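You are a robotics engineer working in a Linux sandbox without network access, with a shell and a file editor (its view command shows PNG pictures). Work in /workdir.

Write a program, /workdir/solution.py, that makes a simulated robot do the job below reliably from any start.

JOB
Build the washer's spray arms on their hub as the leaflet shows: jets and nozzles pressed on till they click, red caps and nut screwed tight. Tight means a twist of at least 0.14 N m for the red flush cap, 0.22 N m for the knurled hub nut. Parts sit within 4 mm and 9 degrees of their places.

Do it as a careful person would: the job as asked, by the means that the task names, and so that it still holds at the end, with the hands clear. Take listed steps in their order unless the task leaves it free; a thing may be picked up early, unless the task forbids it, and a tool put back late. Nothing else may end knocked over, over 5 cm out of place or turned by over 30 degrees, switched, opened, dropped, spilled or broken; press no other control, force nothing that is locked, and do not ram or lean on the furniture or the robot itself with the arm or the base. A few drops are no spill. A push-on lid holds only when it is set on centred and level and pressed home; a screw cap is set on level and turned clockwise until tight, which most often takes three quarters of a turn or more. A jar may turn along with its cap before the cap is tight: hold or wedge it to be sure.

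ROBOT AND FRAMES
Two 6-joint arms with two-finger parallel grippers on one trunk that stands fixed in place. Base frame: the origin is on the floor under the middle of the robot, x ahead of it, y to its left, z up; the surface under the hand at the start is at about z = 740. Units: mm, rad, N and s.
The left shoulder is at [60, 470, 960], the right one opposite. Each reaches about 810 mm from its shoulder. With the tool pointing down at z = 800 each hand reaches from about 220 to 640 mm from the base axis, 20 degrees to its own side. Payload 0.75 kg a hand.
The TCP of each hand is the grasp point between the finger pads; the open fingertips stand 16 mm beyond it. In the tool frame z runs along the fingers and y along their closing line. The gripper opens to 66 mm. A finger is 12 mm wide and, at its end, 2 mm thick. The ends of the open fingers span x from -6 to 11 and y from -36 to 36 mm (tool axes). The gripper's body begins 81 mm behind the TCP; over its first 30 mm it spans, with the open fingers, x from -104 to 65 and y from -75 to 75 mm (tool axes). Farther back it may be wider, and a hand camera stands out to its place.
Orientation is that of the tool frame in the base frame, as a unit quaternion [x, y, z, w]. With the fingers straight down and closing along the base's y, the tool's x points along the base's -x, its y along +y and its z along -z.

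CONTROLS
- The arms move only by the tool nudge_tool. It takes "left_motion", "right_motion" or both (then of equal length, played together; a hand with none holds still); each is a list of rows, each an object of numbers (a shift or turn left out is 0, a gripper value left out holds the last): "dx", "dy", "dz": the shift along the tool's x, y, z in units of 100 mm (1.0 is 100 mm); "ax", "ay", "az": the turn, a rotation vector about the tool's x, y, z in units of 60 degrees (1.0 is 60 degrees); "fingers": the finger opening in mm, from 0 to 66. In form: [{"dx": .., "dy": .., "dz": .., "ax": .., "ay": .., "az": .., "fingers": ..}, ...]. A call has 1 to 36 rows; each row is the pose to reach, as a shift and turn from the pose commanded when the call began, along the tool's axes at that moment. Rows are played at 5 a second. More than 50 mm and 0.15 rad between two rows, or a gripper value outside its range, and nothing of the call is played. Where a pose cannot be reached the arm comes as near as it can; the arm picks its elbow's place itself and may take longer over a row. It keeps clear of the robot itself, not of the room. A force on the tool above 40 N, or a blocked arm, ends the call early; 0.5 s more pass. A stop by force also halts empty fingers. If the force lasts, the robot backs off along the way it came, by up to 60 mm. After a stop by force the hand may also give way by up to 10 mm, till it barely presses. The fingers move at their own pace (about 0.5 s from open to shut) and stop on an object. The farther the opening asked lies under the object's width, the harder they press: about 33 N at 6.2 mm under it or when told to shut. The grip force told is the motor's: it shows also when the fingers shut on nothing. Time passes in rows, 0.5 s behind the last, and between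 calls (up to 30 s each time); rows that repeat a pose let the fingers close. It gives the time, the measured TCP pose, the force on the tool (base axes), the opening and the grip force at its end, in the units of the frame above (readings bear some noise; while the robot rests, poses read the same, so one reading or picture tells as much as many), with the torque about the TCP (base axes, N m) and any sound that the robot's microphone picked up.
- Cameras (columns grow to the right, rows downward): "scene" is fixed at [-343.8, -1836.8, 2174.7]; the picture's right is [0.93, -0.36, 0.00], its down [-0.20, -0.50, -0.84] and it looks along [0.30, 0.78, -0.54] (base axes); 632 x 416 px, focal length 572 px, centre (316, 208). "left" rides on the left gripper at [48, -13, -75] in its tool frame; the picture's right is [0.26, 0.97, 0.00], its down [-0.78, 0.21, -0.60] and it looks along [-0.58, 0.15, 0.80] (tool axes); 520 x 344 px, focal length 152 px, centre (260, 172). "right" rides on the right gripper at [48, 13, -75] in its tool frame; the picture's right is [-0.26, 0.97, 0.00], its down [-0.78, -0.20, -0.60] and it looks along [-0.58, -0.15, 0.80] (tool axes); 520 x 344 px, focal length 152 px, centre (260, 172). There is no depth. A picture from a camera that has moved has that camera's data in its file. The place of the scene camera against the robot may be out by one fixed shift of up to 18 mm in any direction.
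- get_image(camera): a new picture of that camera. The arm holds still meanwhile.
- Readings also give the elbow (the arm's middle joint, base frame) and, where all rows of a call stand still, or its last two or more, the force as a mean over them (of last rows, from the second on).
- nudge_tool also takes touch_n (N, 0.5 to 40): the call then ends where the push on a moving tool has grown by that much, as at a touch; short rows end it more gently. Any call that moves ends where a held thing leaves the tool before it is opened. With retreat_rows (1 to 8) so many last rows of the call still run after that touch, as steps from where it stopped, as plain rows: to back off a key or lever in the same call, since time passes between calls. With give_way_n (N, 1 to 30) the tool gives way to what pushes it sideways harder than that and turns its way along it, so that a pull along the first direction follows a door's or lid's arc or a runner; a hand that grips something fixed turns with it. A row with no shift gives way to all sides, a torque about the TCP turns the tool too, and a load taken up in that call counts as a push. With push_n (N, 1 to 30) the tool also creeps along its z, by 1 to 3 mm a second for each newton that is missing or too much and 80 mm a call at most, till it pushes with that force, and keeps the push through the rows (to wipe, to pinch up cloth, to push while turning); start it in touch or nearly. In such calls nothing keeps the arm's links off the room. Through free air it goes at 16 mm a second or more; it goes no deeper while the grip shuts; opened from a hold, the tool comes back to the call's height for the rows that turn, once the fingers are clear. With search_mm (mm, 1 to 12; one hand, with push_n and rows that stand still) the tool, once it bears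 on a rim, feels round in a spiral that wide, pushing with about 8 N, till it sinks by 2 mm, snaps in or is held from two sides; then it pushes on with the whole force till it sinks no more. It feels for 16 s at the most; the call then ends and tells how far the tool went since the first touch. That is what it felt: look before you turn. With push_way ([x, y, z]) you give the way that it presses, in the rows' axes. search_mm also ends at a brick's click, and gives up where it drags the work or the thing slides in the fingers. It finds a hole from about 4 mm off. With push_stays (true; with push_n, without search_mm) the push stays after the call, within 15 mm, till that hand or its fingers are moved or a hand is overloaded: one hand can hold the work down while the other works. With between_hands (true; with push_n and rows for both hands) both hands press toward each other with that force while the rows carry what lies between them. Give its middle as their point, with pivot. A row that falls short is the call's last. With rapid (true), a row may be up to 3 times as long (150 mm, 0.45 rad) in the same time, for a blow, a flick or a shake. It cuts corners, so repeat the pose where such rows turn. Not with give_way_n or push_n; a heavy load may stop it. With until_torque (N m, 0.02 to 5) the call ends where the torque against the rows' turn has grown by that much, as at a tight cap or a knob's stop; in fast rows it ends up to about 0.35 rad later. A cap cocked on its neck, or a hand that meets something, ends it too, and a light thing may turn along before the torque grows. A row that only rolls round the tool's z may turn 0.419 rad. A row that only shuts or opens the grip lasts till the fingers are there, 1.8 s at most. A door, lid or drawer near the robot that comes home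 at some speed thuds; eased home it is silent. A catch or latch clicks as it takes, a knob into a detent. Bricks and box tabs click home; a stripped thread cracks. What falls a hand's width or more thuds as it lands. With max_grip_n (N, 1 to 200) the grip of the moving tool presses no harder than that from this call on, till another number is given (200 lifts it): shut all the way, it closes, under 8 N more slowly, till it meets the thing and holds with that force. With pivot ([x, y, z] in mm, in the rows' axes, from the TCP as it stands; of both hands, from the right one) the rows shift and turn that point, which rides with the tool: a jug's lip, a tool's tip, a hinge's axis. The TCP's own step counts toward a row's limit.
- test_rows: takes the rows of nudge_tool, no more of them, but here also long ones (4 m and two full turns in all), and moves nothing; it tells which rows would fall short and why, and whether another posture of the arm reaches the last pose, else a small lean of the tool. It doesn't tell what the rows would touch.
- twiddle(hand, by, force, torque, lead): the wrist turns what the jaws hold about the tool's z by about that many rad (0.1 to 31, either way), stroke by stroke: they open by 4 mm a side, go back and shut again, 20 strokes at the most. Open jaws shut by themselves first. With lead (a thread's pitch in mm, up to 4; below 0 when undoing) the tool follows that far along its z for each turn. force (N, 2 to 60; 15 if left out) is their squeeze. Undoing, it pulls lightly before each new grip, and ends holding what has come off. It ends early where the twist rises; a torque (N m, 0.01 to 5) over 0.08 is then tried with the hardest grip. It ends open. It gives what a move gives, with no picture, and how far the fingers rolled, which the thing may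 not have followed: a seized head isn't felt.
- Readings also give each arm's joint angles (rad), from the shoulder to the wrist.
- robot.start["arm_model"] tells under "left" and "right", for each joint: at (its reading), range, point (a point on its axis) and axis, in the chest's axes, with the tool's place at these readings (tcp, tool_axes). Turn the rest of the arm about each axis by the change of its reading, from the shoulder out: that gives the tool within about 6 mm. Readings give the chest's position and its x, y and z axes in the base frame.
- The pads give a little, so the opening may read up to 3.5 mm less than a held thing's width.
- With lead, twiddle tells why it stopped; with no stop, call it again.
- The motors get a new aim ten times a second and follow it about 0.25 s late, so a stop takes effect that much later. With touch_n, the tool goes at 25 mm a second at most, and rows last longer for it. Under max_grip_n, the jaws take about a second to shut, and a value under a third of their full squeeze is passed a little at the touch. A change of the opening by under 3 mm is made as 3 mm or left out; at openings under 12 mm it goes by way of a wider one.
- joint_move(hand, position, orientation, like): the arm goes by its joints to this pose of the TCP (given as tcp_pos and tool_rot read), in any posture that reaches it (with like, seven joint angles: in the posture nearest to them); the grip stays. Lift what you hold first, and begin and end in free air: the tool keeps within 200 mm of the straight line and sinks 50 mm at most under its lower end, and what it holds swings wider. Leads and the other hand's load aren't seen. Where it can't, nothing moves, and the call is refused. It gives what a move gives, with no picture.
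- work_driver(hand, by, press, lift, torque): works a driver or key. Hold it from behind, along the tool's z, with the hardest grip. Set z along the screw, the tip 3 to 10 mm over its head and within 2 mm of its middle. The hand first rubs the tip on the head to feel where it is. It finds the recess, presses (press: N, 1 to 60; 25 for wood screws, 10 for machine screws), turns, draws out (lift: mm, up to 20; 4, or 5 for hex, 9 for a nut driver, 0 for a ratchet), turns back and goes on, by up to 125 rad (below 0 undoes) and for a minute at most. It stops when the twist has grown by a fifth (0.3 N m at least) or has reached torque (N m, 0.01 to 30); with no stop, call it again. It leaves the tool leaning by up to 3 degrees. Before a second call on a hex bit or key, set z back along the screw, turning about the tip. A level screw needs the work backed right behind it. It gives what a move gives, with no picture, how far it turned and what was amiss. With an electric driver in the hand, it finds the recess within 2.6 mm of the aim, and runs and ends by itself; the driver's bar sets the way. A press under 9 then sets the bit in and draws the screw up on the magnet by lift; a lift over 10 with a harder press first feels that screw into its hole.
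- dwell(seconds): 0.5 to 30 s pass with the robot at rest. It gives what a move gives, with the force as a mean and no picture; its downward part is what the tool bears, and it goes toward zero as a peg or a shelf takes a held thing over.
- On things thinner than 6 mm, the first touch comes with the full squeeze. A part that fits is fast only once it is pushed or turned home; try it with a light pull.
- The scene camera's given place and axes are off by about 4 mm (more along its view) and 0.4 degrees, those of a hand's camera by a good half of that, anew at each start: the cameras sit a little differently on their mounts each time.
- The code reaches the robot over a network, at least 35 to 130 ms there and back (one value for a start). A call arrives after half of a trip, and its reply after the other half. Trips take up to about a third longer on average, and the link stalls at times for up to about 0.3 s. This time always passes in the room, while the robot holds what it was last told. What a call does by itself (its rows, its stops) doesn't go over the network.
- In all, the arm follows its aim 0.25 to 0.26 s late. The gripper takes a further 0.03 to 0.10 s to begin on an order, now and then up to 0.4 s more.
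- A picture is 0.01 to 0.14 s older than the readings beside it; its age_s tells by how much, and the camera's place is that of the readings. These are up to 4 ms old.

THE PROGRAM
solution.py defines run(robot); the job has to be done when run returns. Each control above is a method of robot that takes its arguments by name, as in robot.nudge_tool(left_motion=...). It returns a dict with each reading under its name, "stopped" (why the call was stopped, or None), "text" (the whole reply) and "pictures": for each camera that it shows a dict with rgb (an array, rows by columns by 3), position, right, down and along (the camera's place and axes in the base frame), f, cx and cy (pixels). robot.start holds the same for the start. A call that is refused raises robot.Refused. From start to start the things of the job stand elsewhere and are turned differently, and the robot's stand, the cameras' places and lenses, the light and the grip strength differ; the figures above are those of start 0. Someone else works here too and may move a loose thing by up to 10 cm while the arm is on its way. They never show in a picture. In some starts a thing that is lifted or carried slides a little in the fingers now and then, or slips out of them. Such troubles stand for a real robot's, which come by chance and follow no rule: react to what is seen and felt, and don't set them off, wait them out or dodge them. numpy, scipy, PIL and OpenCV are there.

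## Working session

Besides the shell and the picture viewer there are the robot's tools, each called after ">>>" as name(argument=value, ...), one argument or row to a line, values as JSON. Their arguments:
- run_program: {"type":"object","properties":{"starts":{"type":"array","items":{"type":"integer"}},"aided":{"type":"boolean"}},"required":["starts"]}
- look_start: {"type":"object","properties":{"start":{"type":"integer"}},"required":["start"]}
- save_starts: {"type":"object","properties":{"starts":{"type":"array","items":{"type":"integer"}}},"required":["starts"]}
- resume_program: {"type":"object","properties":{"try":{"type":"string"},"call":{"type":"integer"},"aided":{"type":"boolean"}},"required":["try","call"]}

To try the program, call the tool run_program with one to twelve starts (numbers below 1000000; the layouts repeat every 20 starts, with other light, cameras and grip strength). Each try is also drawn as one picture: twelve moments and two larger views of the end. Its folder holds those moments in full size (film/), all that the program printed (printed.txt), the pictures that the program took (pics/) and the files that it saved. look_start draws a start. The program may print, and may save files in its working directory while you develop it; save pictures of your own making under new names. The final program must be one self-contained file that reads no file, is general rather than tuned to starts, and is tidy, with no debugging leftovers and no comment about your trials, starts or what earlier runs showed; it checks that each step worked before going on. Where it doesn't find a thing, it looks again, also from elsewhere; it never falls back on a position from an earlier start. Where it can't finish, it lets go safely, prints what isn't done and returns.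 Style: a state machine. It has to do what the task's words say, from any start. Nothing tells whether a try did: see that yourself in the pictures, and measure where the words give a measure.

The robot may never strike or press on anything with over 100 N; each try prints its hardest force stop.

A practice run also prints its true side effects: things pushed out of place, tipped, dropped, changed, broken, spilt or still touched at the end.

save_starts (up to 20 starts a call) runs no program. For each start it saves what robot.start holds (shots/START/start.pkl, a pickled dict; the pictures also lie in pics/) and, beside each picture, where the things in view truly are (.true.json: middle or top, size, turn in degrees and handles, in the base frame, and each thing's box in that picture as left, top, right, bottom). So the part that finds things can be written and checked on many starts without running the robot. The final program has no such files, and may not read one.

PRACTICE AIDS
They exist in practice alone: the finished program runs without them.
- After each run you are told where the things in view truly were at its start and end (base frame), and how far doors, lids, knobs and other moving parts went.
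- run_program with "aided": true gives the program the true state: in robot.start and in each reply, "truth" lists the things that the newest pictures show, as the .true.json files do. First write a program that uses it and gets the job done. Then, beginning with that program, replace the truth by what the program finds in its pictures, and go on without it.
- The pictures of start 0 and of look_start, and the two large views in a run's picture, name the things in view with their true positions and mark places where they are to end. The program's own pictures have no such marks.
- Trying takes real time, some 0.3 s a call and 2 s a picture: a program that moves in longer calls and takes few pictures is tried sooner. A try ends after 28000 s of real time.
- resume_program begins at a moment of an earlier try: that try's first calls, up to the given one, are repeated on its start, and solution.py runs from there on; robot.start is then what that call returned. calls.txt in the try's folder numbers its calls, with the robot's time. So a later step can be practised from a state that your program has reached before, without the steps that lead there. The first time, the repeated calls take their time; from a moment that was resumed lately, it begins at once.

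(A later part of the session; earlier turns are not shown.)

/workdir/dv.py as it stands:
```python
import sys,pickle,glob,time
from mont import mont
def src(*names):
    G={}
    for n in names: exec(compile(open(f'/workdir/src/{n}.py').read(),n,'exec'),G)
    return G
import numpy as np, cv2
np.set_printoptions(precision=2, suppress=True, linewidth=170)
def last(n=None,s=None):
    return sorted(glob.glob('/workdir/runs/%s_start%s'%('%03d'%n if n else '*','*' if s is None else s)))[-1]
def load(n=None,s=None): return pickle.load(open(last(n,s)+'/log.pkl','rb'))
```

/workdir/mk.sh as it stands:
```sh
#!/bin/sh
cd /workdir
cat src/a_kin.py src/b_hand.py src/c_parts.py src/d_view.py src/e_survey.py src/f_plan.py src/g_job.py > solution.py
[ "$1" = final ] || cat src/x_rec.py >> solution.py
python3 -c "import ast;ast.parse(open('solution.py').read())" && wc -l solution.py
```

```bash
cd /workdir && python3 tr.py 43 51 128 172 -d -a | cut -c1-150;  python3 tr.py 43 52 179 190 -d -a | cut -c1-150; python3 tr.py 43 46 718 730 -d -a | cut -c1-150;  python3 tr.py 43 46 746 756 -d -a | cut -c1-150; python3 tr.py 43 48 755 763 -d -a | cut -c1-150
```

```text
   128 drive l at [497.3 240.6 753.1] miss [-0.3 -1.2 -1.3] [-0.2 0.1 -0.3] F [4 -2 -7] T [-0.05 -0.03 0.02] op 51.5  
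128 277s >line_up  l seat 1
   129 drive l at [503.5 9.2 892.1] miss [-1.0 -0.5 -4.9] [0.4 0.4 0.2] F [-11 9 -3] T [-0.01 -0.05 0.10] op 51.5  
   130 adj wash arm [502.8 8.8 892.5] moved [-0.2 -0.3 0.0] [-0.5 0.1 0.0] m 0.84
   130 hold [9.0 -0.2 23.4] [-0.1 -156.5 -0.1]
   130 adj hub [465.4 -3.7 740.0] moved [-0.2 -0.1 0.0] [-0.0 0.0 -0.1] m 1.00
   131 drive l at [465.5 -1.9 879.0] miss [0.3 1.7 -4.1] [0.3 0.5 -0.1] F [10 -10 -2] T [-0.12 -0.07 -0.03] op 51.5  
   132 adj wash arm [464.8 -1.6 879.4] moved [-0.4 -0.2 0.2] [-0.4 0.5 0.0] m 0.82
   132 hold [9.1 -0.4 23.2] [-0.2 -156.5 -0.7]
   132 adj hub [465.4 -3.7 740.0] moved [-0.3 -0.1 0.0] [-0.0 0.0 -0.0] m 1.00
   133 drive l at [464.9 -5.3 858.2] miss [-0.3 -1.6 -0.8] [0.2 0.2 0.1] F [0 2 0] T [0.06 0.05 0.04] op 51.5  
   134 drive l at [464.2 -2.6 853.5] miss [-1.0 1.1 -5.5] [0.2 0.5 0.2] F [6 -6 0] T [0.08 0.12 0.06] op 51.5  
   135 drive l at [465.5 -3.7 859.6] miss [0.2 -0.0 0.6] [0.2 -0.1 -0.2] F [1 -1 -1] T [-0.01 0.04 -0.02] op 51.5  
135 291s >slide_on  l seat 1
   136 drive l at [466.7 -3.4 849.1] miss [1.1 0.3 5.1] [0.0 -0.4 0.1] F [3 -1 3] T [0.16 0.08 0.07] op 51.5  
   137 drive l at [469.2 -4.5 852.5] miss [1.7 -0.6 8.5] [-0.5 -0.5 0.2] F [6 -4 8] T [0.17 0.22 0.02] op 51.5  
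   138 drive l at [466.7 -3.3 848.9] miss [0.2 -1.1 4.9] [-0.3 -0.3 0.1] F [1 -1 1] T [0.12 0.10 0.02] op 51.5  
   139 drive l at [465.4 -2.0 850.1] miss [0.7 0.3 6.1] [-0.4 -0.5 0.2] F [2 -1 1] T [0.11 0.05 0.02] op 51.5  
   140 drive l at [465.7 -3.4 849.4] miss [2.0 0.4 5.4] [-0.3 -0.6 0.2] F [1 1 3] T [0.17 0.12 0.04] op 51.5  
   141 drive l at [466.5 -4.8 851.2] miss [1.9 0.7 7.2] [-0.3 -0.4 -0.0] F [1 0 4] T [0.22 0.06 0.07] op 51.5  
   142 drive l at [469.2 -6.4 852.4] miss [2.7 -0.7 8.3] [-0.6 -0.5 0.4] F [6 -4 8] T [0.26 0.20 0.02] op 51.5  
   143 drive l at [469.3 -4.9 852.4] miss [0.2 -1.0 8.3] [-0.4 -0.4 -0.1] F [0 0 4] T [0.16 0.16 0.04] op 51.5  
   144 drive l at [469.2 -3.1 852.5] miss [0.7 -1.1 8.4] [-0.5 -0.2 -0.0] F [-0 1 4] T [0.16 0.16 0.03] op 51.5  
   145 drive l at [469.3 -0.4 852.4] miss [2.2 0.4 8.4] [-0.6 -0.5 0.2] F [2 -1 6] T [0.21 0.15 0.03] op 51.5  
   146 drive l at [465.5 -2.4 849.5] miss [0.3 -2.0 5.5] [-0.5 -0.8 0.0] F [3 -3 3] T [-0.04 -0.12 0.08] op 51.5  
   147 drive l at [465.3 -1.8 850.5] miss [2.1 -0.6 6.5] [-0.5 -0.6 0.2] F [1 -0 2] T [0.08 0.04 0.04] op 51.5  
   148 drive l at [465.3 -1.9 850.5] miss [3.2 1.1 6.4] [-0.4 -0.6 0.5] F [3 -2 2] T [0.08 0.07 0.02] op 51.5  
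   149 drive l at [464.6 -3.6 851.0] miss [2.4 1.3 6.9] [-0.2 -0.6 0.5] F [2 -1 2] T [0.10 0.06 0.03] op 51.5  
   150 drive l at [465.2 -7.3 852.6] miss [2.0 -0.6 8.6] [-0.5 -0.6 0.5] F [2 -1 5] T [0.24 0.11 0.07] op 51.5  
   151 drive l at [466.9 -7.4 852.4] miss [1.7 0.1 8.4] [-0.4 -0.6 0.3] F [2 -1 4] T [0.22 0.08 0.03] op 51.5  
   152 drive l at [468.4 -5.2 851.9] miss [1.3 1.9 7.9] [-0.3 -0.5 0.2] F [1 1 5] T [0.21 0.16 0.06] op 51.5  
   153 drive l at [469.2 -5.7 852.5] miss [0.6 0.2 8.5] [-0.4 -0.3 0.2] F [2 -0 6] T [0.17 0.14 -0.01] op 51.5  
153 334s !slide_on Setback('it does not go on')
153 334s >recover  l seat 1
   154 drive l at [469.1 -6.2 852.7] miss [-0.1 -0.5 0.1] [-0.1 -0.1 -0.0] F [6 -6 -1] T [0.08 0.12 -0.05] op 51.5  
   155 drive l at [467.2 -5.3 888.2] miss [-1.8 0.8 -3.2] [0.1 0.3 0.1] F [0 1 -6] T [-0.08 -0.04 -0.07] op 51.5  
155 336s >line_up  l seat 1
   156 drive l at [506.5 8.6 902.7] miss [1.5 -0.9 5.7] [-0.2 -0.6 -0.6] F [-10 8 -3] T [-0.08 -0.03 -0.10] op 51.5  
   157 adj wash arm [506.0 8.9 903.0] moved [-0.3 -0.2 0.2] [-0.4 0.1 -0.0] m 0.82
   157 hold [9.0 -0.3 23.2] [-0.0 -156.4 -0.2]
   157 adj hub [465.2 -3.2 740.0] moved [-0.4 0.4 -0.0] [-0.0 0.0 -0.1] m 1.00
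   158 drive l at [463.6 -2.6 881.0] miss [-1.6 0.5 -2.0] [0.2 0.2 -0.3] F [12 -11 -2] T [0.13 0.01 -0.12] op 51.5  
   159 adj wash arm [462.8 -2.6 881.1] moved [-0.1 -0.4 -0.0] [-0.4 -0.2 -0.0] m 0.80
   159 hold [9.0 -0.1 23.5] [0.1 -156.4 0.2]
   159 adj hub [465.3 -3.3 740.0] moved [-0.3 0.3 -0.0] [-0.0 0.0 -0.0] m 1.00
   160 drive l at [465.0 -4.6 866.4] miss [-0.6 -1.1 7.4] [-0.5 -0.6 -0.1] F [2 -1 2] T [0.13 0.06 0.06] op 51.5  
   161 drive l at [466.7 -2.3 860.3] miss [1.2 1.0 1.4] [-0.1 -0.4 0.3] F [3 -2 1] T [0.12 0.06 0.06] op 51.5  
   162 drive l at [465.8 -3.9 860.3] miss [0.3 -0.6 1.3] [-0.0 -0.2 0.1] F [1 -1 0] T [0.10 0.03 -0.01] op 51.5  
162 346s >slide_on  l seat 1
   163 drive l at [466.1 -3.3 846.2] miss [0.7 0.1 2.2] [-0.3 -0.2 0.1] F [3 -2 1] T [0.07 0.06 0.08] op 51.5  
   164 drive l at [466.6 -3.6 832.8] miss [0.5 -0.1 0.6] [-0.2 -0.0 0.1] F [2 -0 1] T [0.13 0.14 0.01] op 51.5  
   165 drive l at [466.9 -3.6 819.8] miss [0.8 -0.1 1.1] [-0.2 -0.1 0.0] F [1 -1 2] T [0.12 0.06 0.01] op 51.5  
   166 drive l at [466.9 -3.9 807.7] miss [0.7 -0.4 1.9] [-0.2 -0.1 0.1] F [1 -2 1] T [0.08 0.09 0.04] op 51.5  
   167 drive l at [466.7 -3.4 794.3] miss [0.7 -0.0 0.6] [0.1 0.2 0.1] F [-2 1 1] T [0.12 0.08 0.05] op 51.5  
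   168 drive l at [467.2 -3.7 782.4] miss [1.1 -0.3 2.1] [-0.0 0.0 0.2] F [1 0 2] T [0.12 0.12 0.00] op 51.5  
   169 drive l at [467.0 -3.5 779.0] miss [0.9 -0.1 1.5] [0.0 0.1 0.2] F [2 -1 1] T [0.12 0.11 0.03] op 51.5  
   170 drive l at [466.1 -3.0 778.8] miss [-0.8 0.4 -0.2] [0.1 0.2 -0.2] F [-6 6 -1] T [0.03 -0.13 0.01] op 51.5  
   172 drive l at [465.6 -4.1 821.7] miss [-1.3 -0.5 -2.3] [-0.2 0.2 0.0] F [-1 -0 -4] T [-0.04 -0.06 -0.02] op 66.1  
172 361s >check  l seat 1
   179 drive r at [354.6 59.8 746.2] miss [-0.6 -1.6 -9.3] [-0.7 0.3 0.0] F [6 11 -6] T [0.00 -0.02 0.08] op 51.5  
179 358s >line_up  r seat 1
   180 drive r at [516.3 -68.6 892.8] miss [2.4 -3.4 -4.2] [-0.4 0.4 -0.6] F [-9 -8 -3] T [0.01 -0.06 -0.08] op 51.5  
   181 adj wash arm [514.8 -67.4 892.9] moved [-0.3 0.9 -1.2] [-0.1 0.1 0.2] m 0.84
   181 hold [8.7 0.3 26.0] [-0.3 -167.9 0.1]
   181 adj hub [471.9 -53.5 739.9] moved [3.5 3.2 -0.1] [0.0 -0.0 0.4] m 0.91
   182 drive r at [472.6 -52.6 880.6] miss [0.6 0.8 -2.3] [0.1 -0.1 0.3] F [11 9 -1] T [-0.02 0.05 0.08] op 51.5  
   183 adj wash arm [470.8 -53.3 881.0] moved [-0.3 0.5 -0.9] [0.2 -0.2 0.3] m 0.78
   183 adj wash arm [471.1 -53.1 880.7] moved [-0.0 0.7 2.7] [0.0 -0.7 0.3] m 0.81
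   183 adj wash arm [470.7 -53.2 881.6] moved [-0.4 0.5 -4.3] [0.4 -0.2 0.4] m 0.73
   183 adj wash arm [471.0 -53.2 880.7] moved [-0.1 0.5 6.8] [0.1 -0.4 0.3] m 0.80
   183 adj wash arm [471.2 -52.2 883.3] moved [0.1 1.6 -6.6] [2.5 -0.7 0.0] m 0.50
   183 adj wash arm [473.3 -54.7 871.5] moved [2.2 -1.0 1.6] [3.2 0.0 1.1] m 0.12
   183 adj wash arm [469.6 -55.2 865.7] moved [-1.5 -1.5 -0.2] [11.7 -0.4 -0.4] m 0.20
   183 hold [9.1 0.3 25.7] [-0.5 -168.2 -0.3]
   183 adj hub [471.3 -54.0 740.0] moved [2.9 2.7 -0.0] [0.0 -0.0 0.4] m 0.63
   184 drive r at [474.0 -52.6 867.5] miss [2.3 1.2 8.5] [0.4 -0.8 0.1] F [6 5 9] T [-0.32 0.17 0.03] op 51.5  
184 366s !line_up Setback('it meets something above its seat')
184 366s >recover  r seat 1
   185 drive r at [474.3 -52.5 867.7] miss [0.2 0.1 0.2] [0.1 -0.1 -0.0] F [-2 -2 -0] T [0.05 -0.04 0.00] op 51.5  
   186 drive r at [472.7 -54.1 886.2] miss [-1.3 -1.3 -5.4] [-0.5 0.6 -0.1] F [-2 -1 -5] T [0.07 -0.06 0.07] op 51.5  
186 368s >line_up  r seat 1
   187 drive r at [510.2 -66.9 893.1] miss [-1.3 0.1 -3.9] [-0.2 0.5 0.3] F [-11 -8 -3] T [0.03 -0.04 -0.02] op 51.5  
   188 adj wash arm [508.6 -66.7 893.5] moved [-0.5 0.6 -1.0] [-0.1 0.4 0.2] m 0.87
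   188 hold [9.0 0.5 25.7] [-0.3 -167.9 0.6]
   188 adj hub [470.0 -56.0 740.2] moved [1.6 0.7 0.2] [0.0 0.0 0.1] m 0.98
   189 drive r at [468.8 -56.3 879.4] miss [-1.1 -0.0 -3.8] [-0.5 0.3 -0.0] F [11 9 -2] T [0.02 0.08 0.07] op 51.5  
   190 adj wash arm [467.1 -58.4 879.4] moved [-0.5 -1.7 -1.2] [2.3 -0.5 -1.3] m 0.17
   190 adj wash arm [467.4 -56.0 870.4] moved [-0.2 0.7 -6.1] [0.1 -0.4 -0.1] m 0.82
   190 adj wash arm [466.8 -54.9 882.0] moved [-0.8 1.9 -2.5] [-0.7 -0.6 -0.9] m 0.17
   190 adj wash arm [467.5 -55.9 870.2] moved [-0.1 0.8 -2.4] [0.1 -0.4 -0.1] m 0.81
   190 adj wash arm [467.7 -56.0 889.7] moved [0.1 0.7 1.1] [-0.5 0.1 -1.2] m 0.18
   190 adj wash arm [467.6 -55.8 870.1] moved [-0.0 0.9 1.5] [0.2 -0.4 -0.1] m 0.80
   190 adj wash arm [467.6 -55.7 869.9] moved [0.0 1.0 5.3] [0.3 -0.5 -0.1] m 0.80
   190 hold [10.6 0.1 35.2] [0.1 -168.2 -0.6]
190 373s >set_aside  r seat 1
190 373s >put_down  r seat 1
   718 drive r at [335.8 115.0 756.2] miss [0.6 1.8 1.8] [0.7 -0.2 -0.1] F [5 11 -3] T [0.10 0.01 -0.03] op 31.9  
718 1182s >line_up  r seat 8
   719 drive r at [521.6 -46.2 911.1] miss [2.0 -1.5 0.1] [0.2 0.3 -0.3] F [1 1 -3] T [0.02 0.02 -0.03] op 31.9  
   720 adj green spacer [523.4 -46.5 911.4] moved [0.4 0.2 0.5] [0.4 -0.2 -0.0] m 1.00
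   720 hold [7.6 -0.2 23.1] [0.0 -156.5 0.0]
   720 adj hub [519.5 -45.4 740.2] moved [-0.2 -0.6 0.2] [0.0 -0.0 0.0] m 0.70
   720 adj wash arm [519.0 -45.8 779.4] moved [0.3 -0.0 0.4] [0.2 -0.0 0.2] m 0.88
   721 drive r at [522.1 -46.1 884.3] miss [2.8 -0.5 1.2] [-0.0 -0.1 0.0] F [1 1 2] T [-0.09 0.04 -0.04] op 31.9  
   722 adj green spacer [523.6 -46.7 884.3] moved [0.4 0.3 0.5] [0.5 -0.4 -0.0] m 0.97
   722 hold [7.6 -0.2 23.1] [0.0 -156.6 -0.0]
   722 adj hub [519.6 -45.5 740.3] moved [-0.1 -0.6 0.3] [0.0 -0.0 0.0] m 0.67
   722 adj wash arm [519.1 -46.0 779.2] moved [0.4 -0.1 0.2] [0.3 -0.0 0.2] m 0.87
   723 drive r at [520.9 -46.2 862.3] miss [1.5 -0.7 3.0] [0.4 -0.2 -0.2] F [0 0 1] T [-0.13 0.04 -0.07] op 31.9  
   724 drive r at [520.7 -48.1 858.0] miss [1.5 -2.3 -1.4] [-0.0 0.3 -0.4] F [-5 -4 1] T [0.00 -0.07 -0.08] op 31.9  
   725 drive r at [518.9 -46.0 856.6] miss [-0.5 -0.3 -2.7] [-0.0 0.0 -0.3] F [2 2 2] T [-0.08 0.04 -0.06] op 31.9  
   726 drive r at [519.4 -46.1 861.9] miss [0.0 -0.5 2.6] [0.2 -0.0 -0.0] F [-2 -2 2] T [0.03 -0.11 -0.06] op 31.9  
726 1194s >slide_on  r seat 8
   727 drive r at [520.9 -44.6 848.8] miss [1.4 1.0 4.4] [0.2 -0.3 -0.1] F [-1 -2 5] T [-0.05 0.18 -0.07] op 31.9  
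   728 drive r at [521.4 -44.3 848.5] miss [0.3 0.2 13.7] [0.3 -0.5 -0.1] F [-8 -9 14] T [-0.35 0.38 0.03] op 32.2  
728 1197s !slide_on Setback('it jams on the shaft')
728 1197s >recover  r seat 8
   729 drive r at [521.2 -44.1 848.6] miss [-0.2 0.1 0.1] [0.0 0.0 0.1] F [-1 -2 1] T [-0.03 -0.06 0.03] op 31.9  
   730 drive r at [520.3 -44.9 886.9] miss [-0.8 -0.6 -4.3] [-0.4 0.3 0.1] F [3 1 -3] T [0.07 -0.02 0.07] op 31.9  
730 1199s >set_aside  r seat 8
730 1199s >put_down  r seat 8
   746 drive r at [582.7 -364.7 753.7] miss [-0.5 1.2 -0.5] [0.3 0.1 0.1] F [5 -0 -5] T [-0.06 -0.12 -0.01] op 32.9  
746 1223s >line_up  r seat 8
   747 drive r at [517.1 -45.8 907.5] miss [-2.5 -0.9 -3.5] [-0.2 0.2 -0.2] F [-5 -4 -1] T [0.07 -0.04 0.01] op 32.9  
   748 adj green spacer [518.6 -46.4 908.1] moved [0.2 -0.2 1.0] [0.2 -0.2 -0.0] m 1.00
   748 hold [10.7 -0.3 21.7] [-0.0 -145.3 -0.1]
   748 adj hub [519.8 -45.2 739.9] moved [0.1 -0.4 -0.1] [0.0 0.0 -0.3] m 0.68
   748 adj wash arm [518.8 -45.6 779.0] moved [0.1 0.2 0.0] [0.1 0.1 -0.2] m 0.79
   749 drive r at [518.2 -45.0 882.5] miss [-1.2 0.2 -0.5] [0.2 -0.2 0.3] F [-0 0 2] T [0.07 -0.10 0.02] op 32.9  
   750 adj green spacer [519.7 -45.5 882.0] moved [0.2 -0.2 0.9] [0.2 -0.1 -0.0] m 1.00
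   750 hold [10.8 -0.3 21.8] [0.0 -145.2 0.0]
   750 adj hub [520.1 -45.1 740.0] moved [0.4 -0.3 -0.0] [0.0 -0.0 -0.3] m 0.58
   750 adj wash arm [519.1 -45.6 778.9] moved [0.5 0.2 -0.1] [0.2 0.2 -0.1] m 0.80
   751 drive r at [519.8 -44.1 860.5] miss [0.2 1.2 1.5] [0.3 -0.1 0.1] F [1 1 2] T [-0.08 0.09 -0.04] op 32.9  
   752 drive r at [518.5 -45.0 857.6] miss [-1.0 0.5 -1.4] [-0.1 0.2 0.2] F [-4 -2 2] T [0.05 -0.05 -0.04] op 32.9  
752 1232s >slide_on  r seat 8
   753 drive r at [520.5 -43.8 848.7] miss [0.9 1.4 4.7] [0.4 -0.1 -0.3] F [-3 -2 6] T [-0.12 0.19 0.05] op 32.9  
   754 drive r at [521.6 -42.2 846.8] miss [0.9 1.3 12.1] [0.8 -0.3 -0.5] F [-7 -5 11] T [-0.21 0.34 -0.04] op 32.9  
754 1236s !slide_on Setback('it jams on the shaft')
754 1236s >recover  r seat 8
   755 drive r at [520.9 -42.4 846.6] miss [-0.6 -0.2 -0.2] [-0.1 0.3 0.0] F [-3 -3 -2] T [0.06 -0.06 -0.01] op 32.9  
   756 drive r at [520.4 -42.5 893.4] miss [-0.5 -0.1 2.1] [-0.0 -0.1 0.0] F [-0 0 -4] T [0.04 -0.08 0.05] op 32.9  
756 1238s >set_aside  r seat 8
756 1238s >put_down  r seat 8
   755 drive r at [602.4 -261.5 752.6] miss [-0.3 0.5 -2.3] [0.1 0.2 0.2] F [7 4 -4] T [0.05 -0.07 -0.03] op 41.4  
755 1273s >line_up  r seat 9
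   756 drive r at [468.2 -102.3 896.3] miss [-1.1 1.1 -0.7] [-0.0 0.5 0.4] F [8 9 -0] T [-0.04 0.06 0.05] op 41.4  
   757 adj rinse arm [467.9 -102.3 897.3] moved [0.0 0.1 0.8] [0.5 -0.7 -0.0] m 0.79
   757 adj rinse arm [468.1 -102.4 896.7] moved [0.2 -0.0 4.1] [0.4 -0.9 0.1] m 0.81
   757 adj rinse arm [468.2 -102.3 897.6] moved [0.3 0.1 -3.0] [0.3 -0.5 -0.0] m 0.79
   757 adj rinse arm [468.5 -102.6 895.7] moved [0.6 -0.2 7.1] [0.4 -1.2 0.1] m 0.78
   757 adj rinse arm [467.8 -102.1 902.7] moved [-0.0 0.3 -1.9] [-0.1 1.8 -0.1] m 0.47
   757 adj rinse arm [468.0 -104.1 885.5] moved [0.1 -1.7 1.0] [3.7 1.8 -1.6] m 0.46
   757 adj rinse arm [465.7 -104.4 881.1] moved [-2.2 -2.0 0.6] [-0.8 -1.0 -2.0] m 0.30
   757 hold [5.4 0.1 18.0] [0.1 -168.7 0.7]
   757 adj hub [469.4 -49.0 740.1] moved [0.1 -0.5 0.1] [-0.0 -0.0 -0.0] m 0.45
   757 adj wash arm [468.6 -48.9 780.5] moved [-0.7 -1.4 1.5] [0.1 0.1 0.1] m 0.78
   758 drive r at [469.1 -50.2 880.0] miss [0.2 -1.2 -3.1] [-0.2 0.1 -0.2] F [-9 -11 -2] T [0.02 -0.04 0.07] op 41.4  
   759 adj rinse arm [469.2 -50.7 879.4] moved [0.1 -0.1 0.0] [-0.2 -0.7 0.0] m 0.84
   759 hold [5.5 -0.1 18.7] [-0.1 -168.7 -0.2]
   759 adj hub [469.4 -49.0 740.3] moved [0.1 -0.6 0.3] [-0.0 -0.0 -0.0] m 0.53
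   759 adj wash arm [468.9 -48.6 780.4] moved [-0.4 -1.1 1.4] [0.1 0.1 0.2] m 0.81
   760 drive r at [467.7 -48.6 857.0] miss [-1.3 0.2 -2.4] [-0.2 0.3 -0.1] F [1 2 1] T [-0.10 0.04 0.03] op 41.4  
   761 drive r at [474.8 -51.1 867.9] miss [5.3 -2.4 8.6] [0.4 -0.8 -0.4] F [4 1 12] T [-0.16 0.25 0.04] op 41.4  
761 1284s !line_up Setback('it meets something above its seat')
761 1284s >recover  r seat 9
   762 drive r at [475.0 -51.1 868.4] miss [0.2 0.0 0.5] [-0.0 -0.1 0.1] F [3 4 0] T [-0.04 0.07 0.11] op 41.4  
   763 drive r at [474.6 -50.6 892.9] miss [-0.4 0.4 1.2] [0.1 0.0 0.3] F [-1 -1 -5] T [0.04 -0.08 -0.02] op 41.4  
763 1286s >line_up  r seat 9
```

```bash
cd /workdir && ./mk.sh && cp -r src old/src_045 && df -h /workdir | tail -1
```

```text
1999 solution.py
/dev/vda        252G  7.9G   74G  10% /
```

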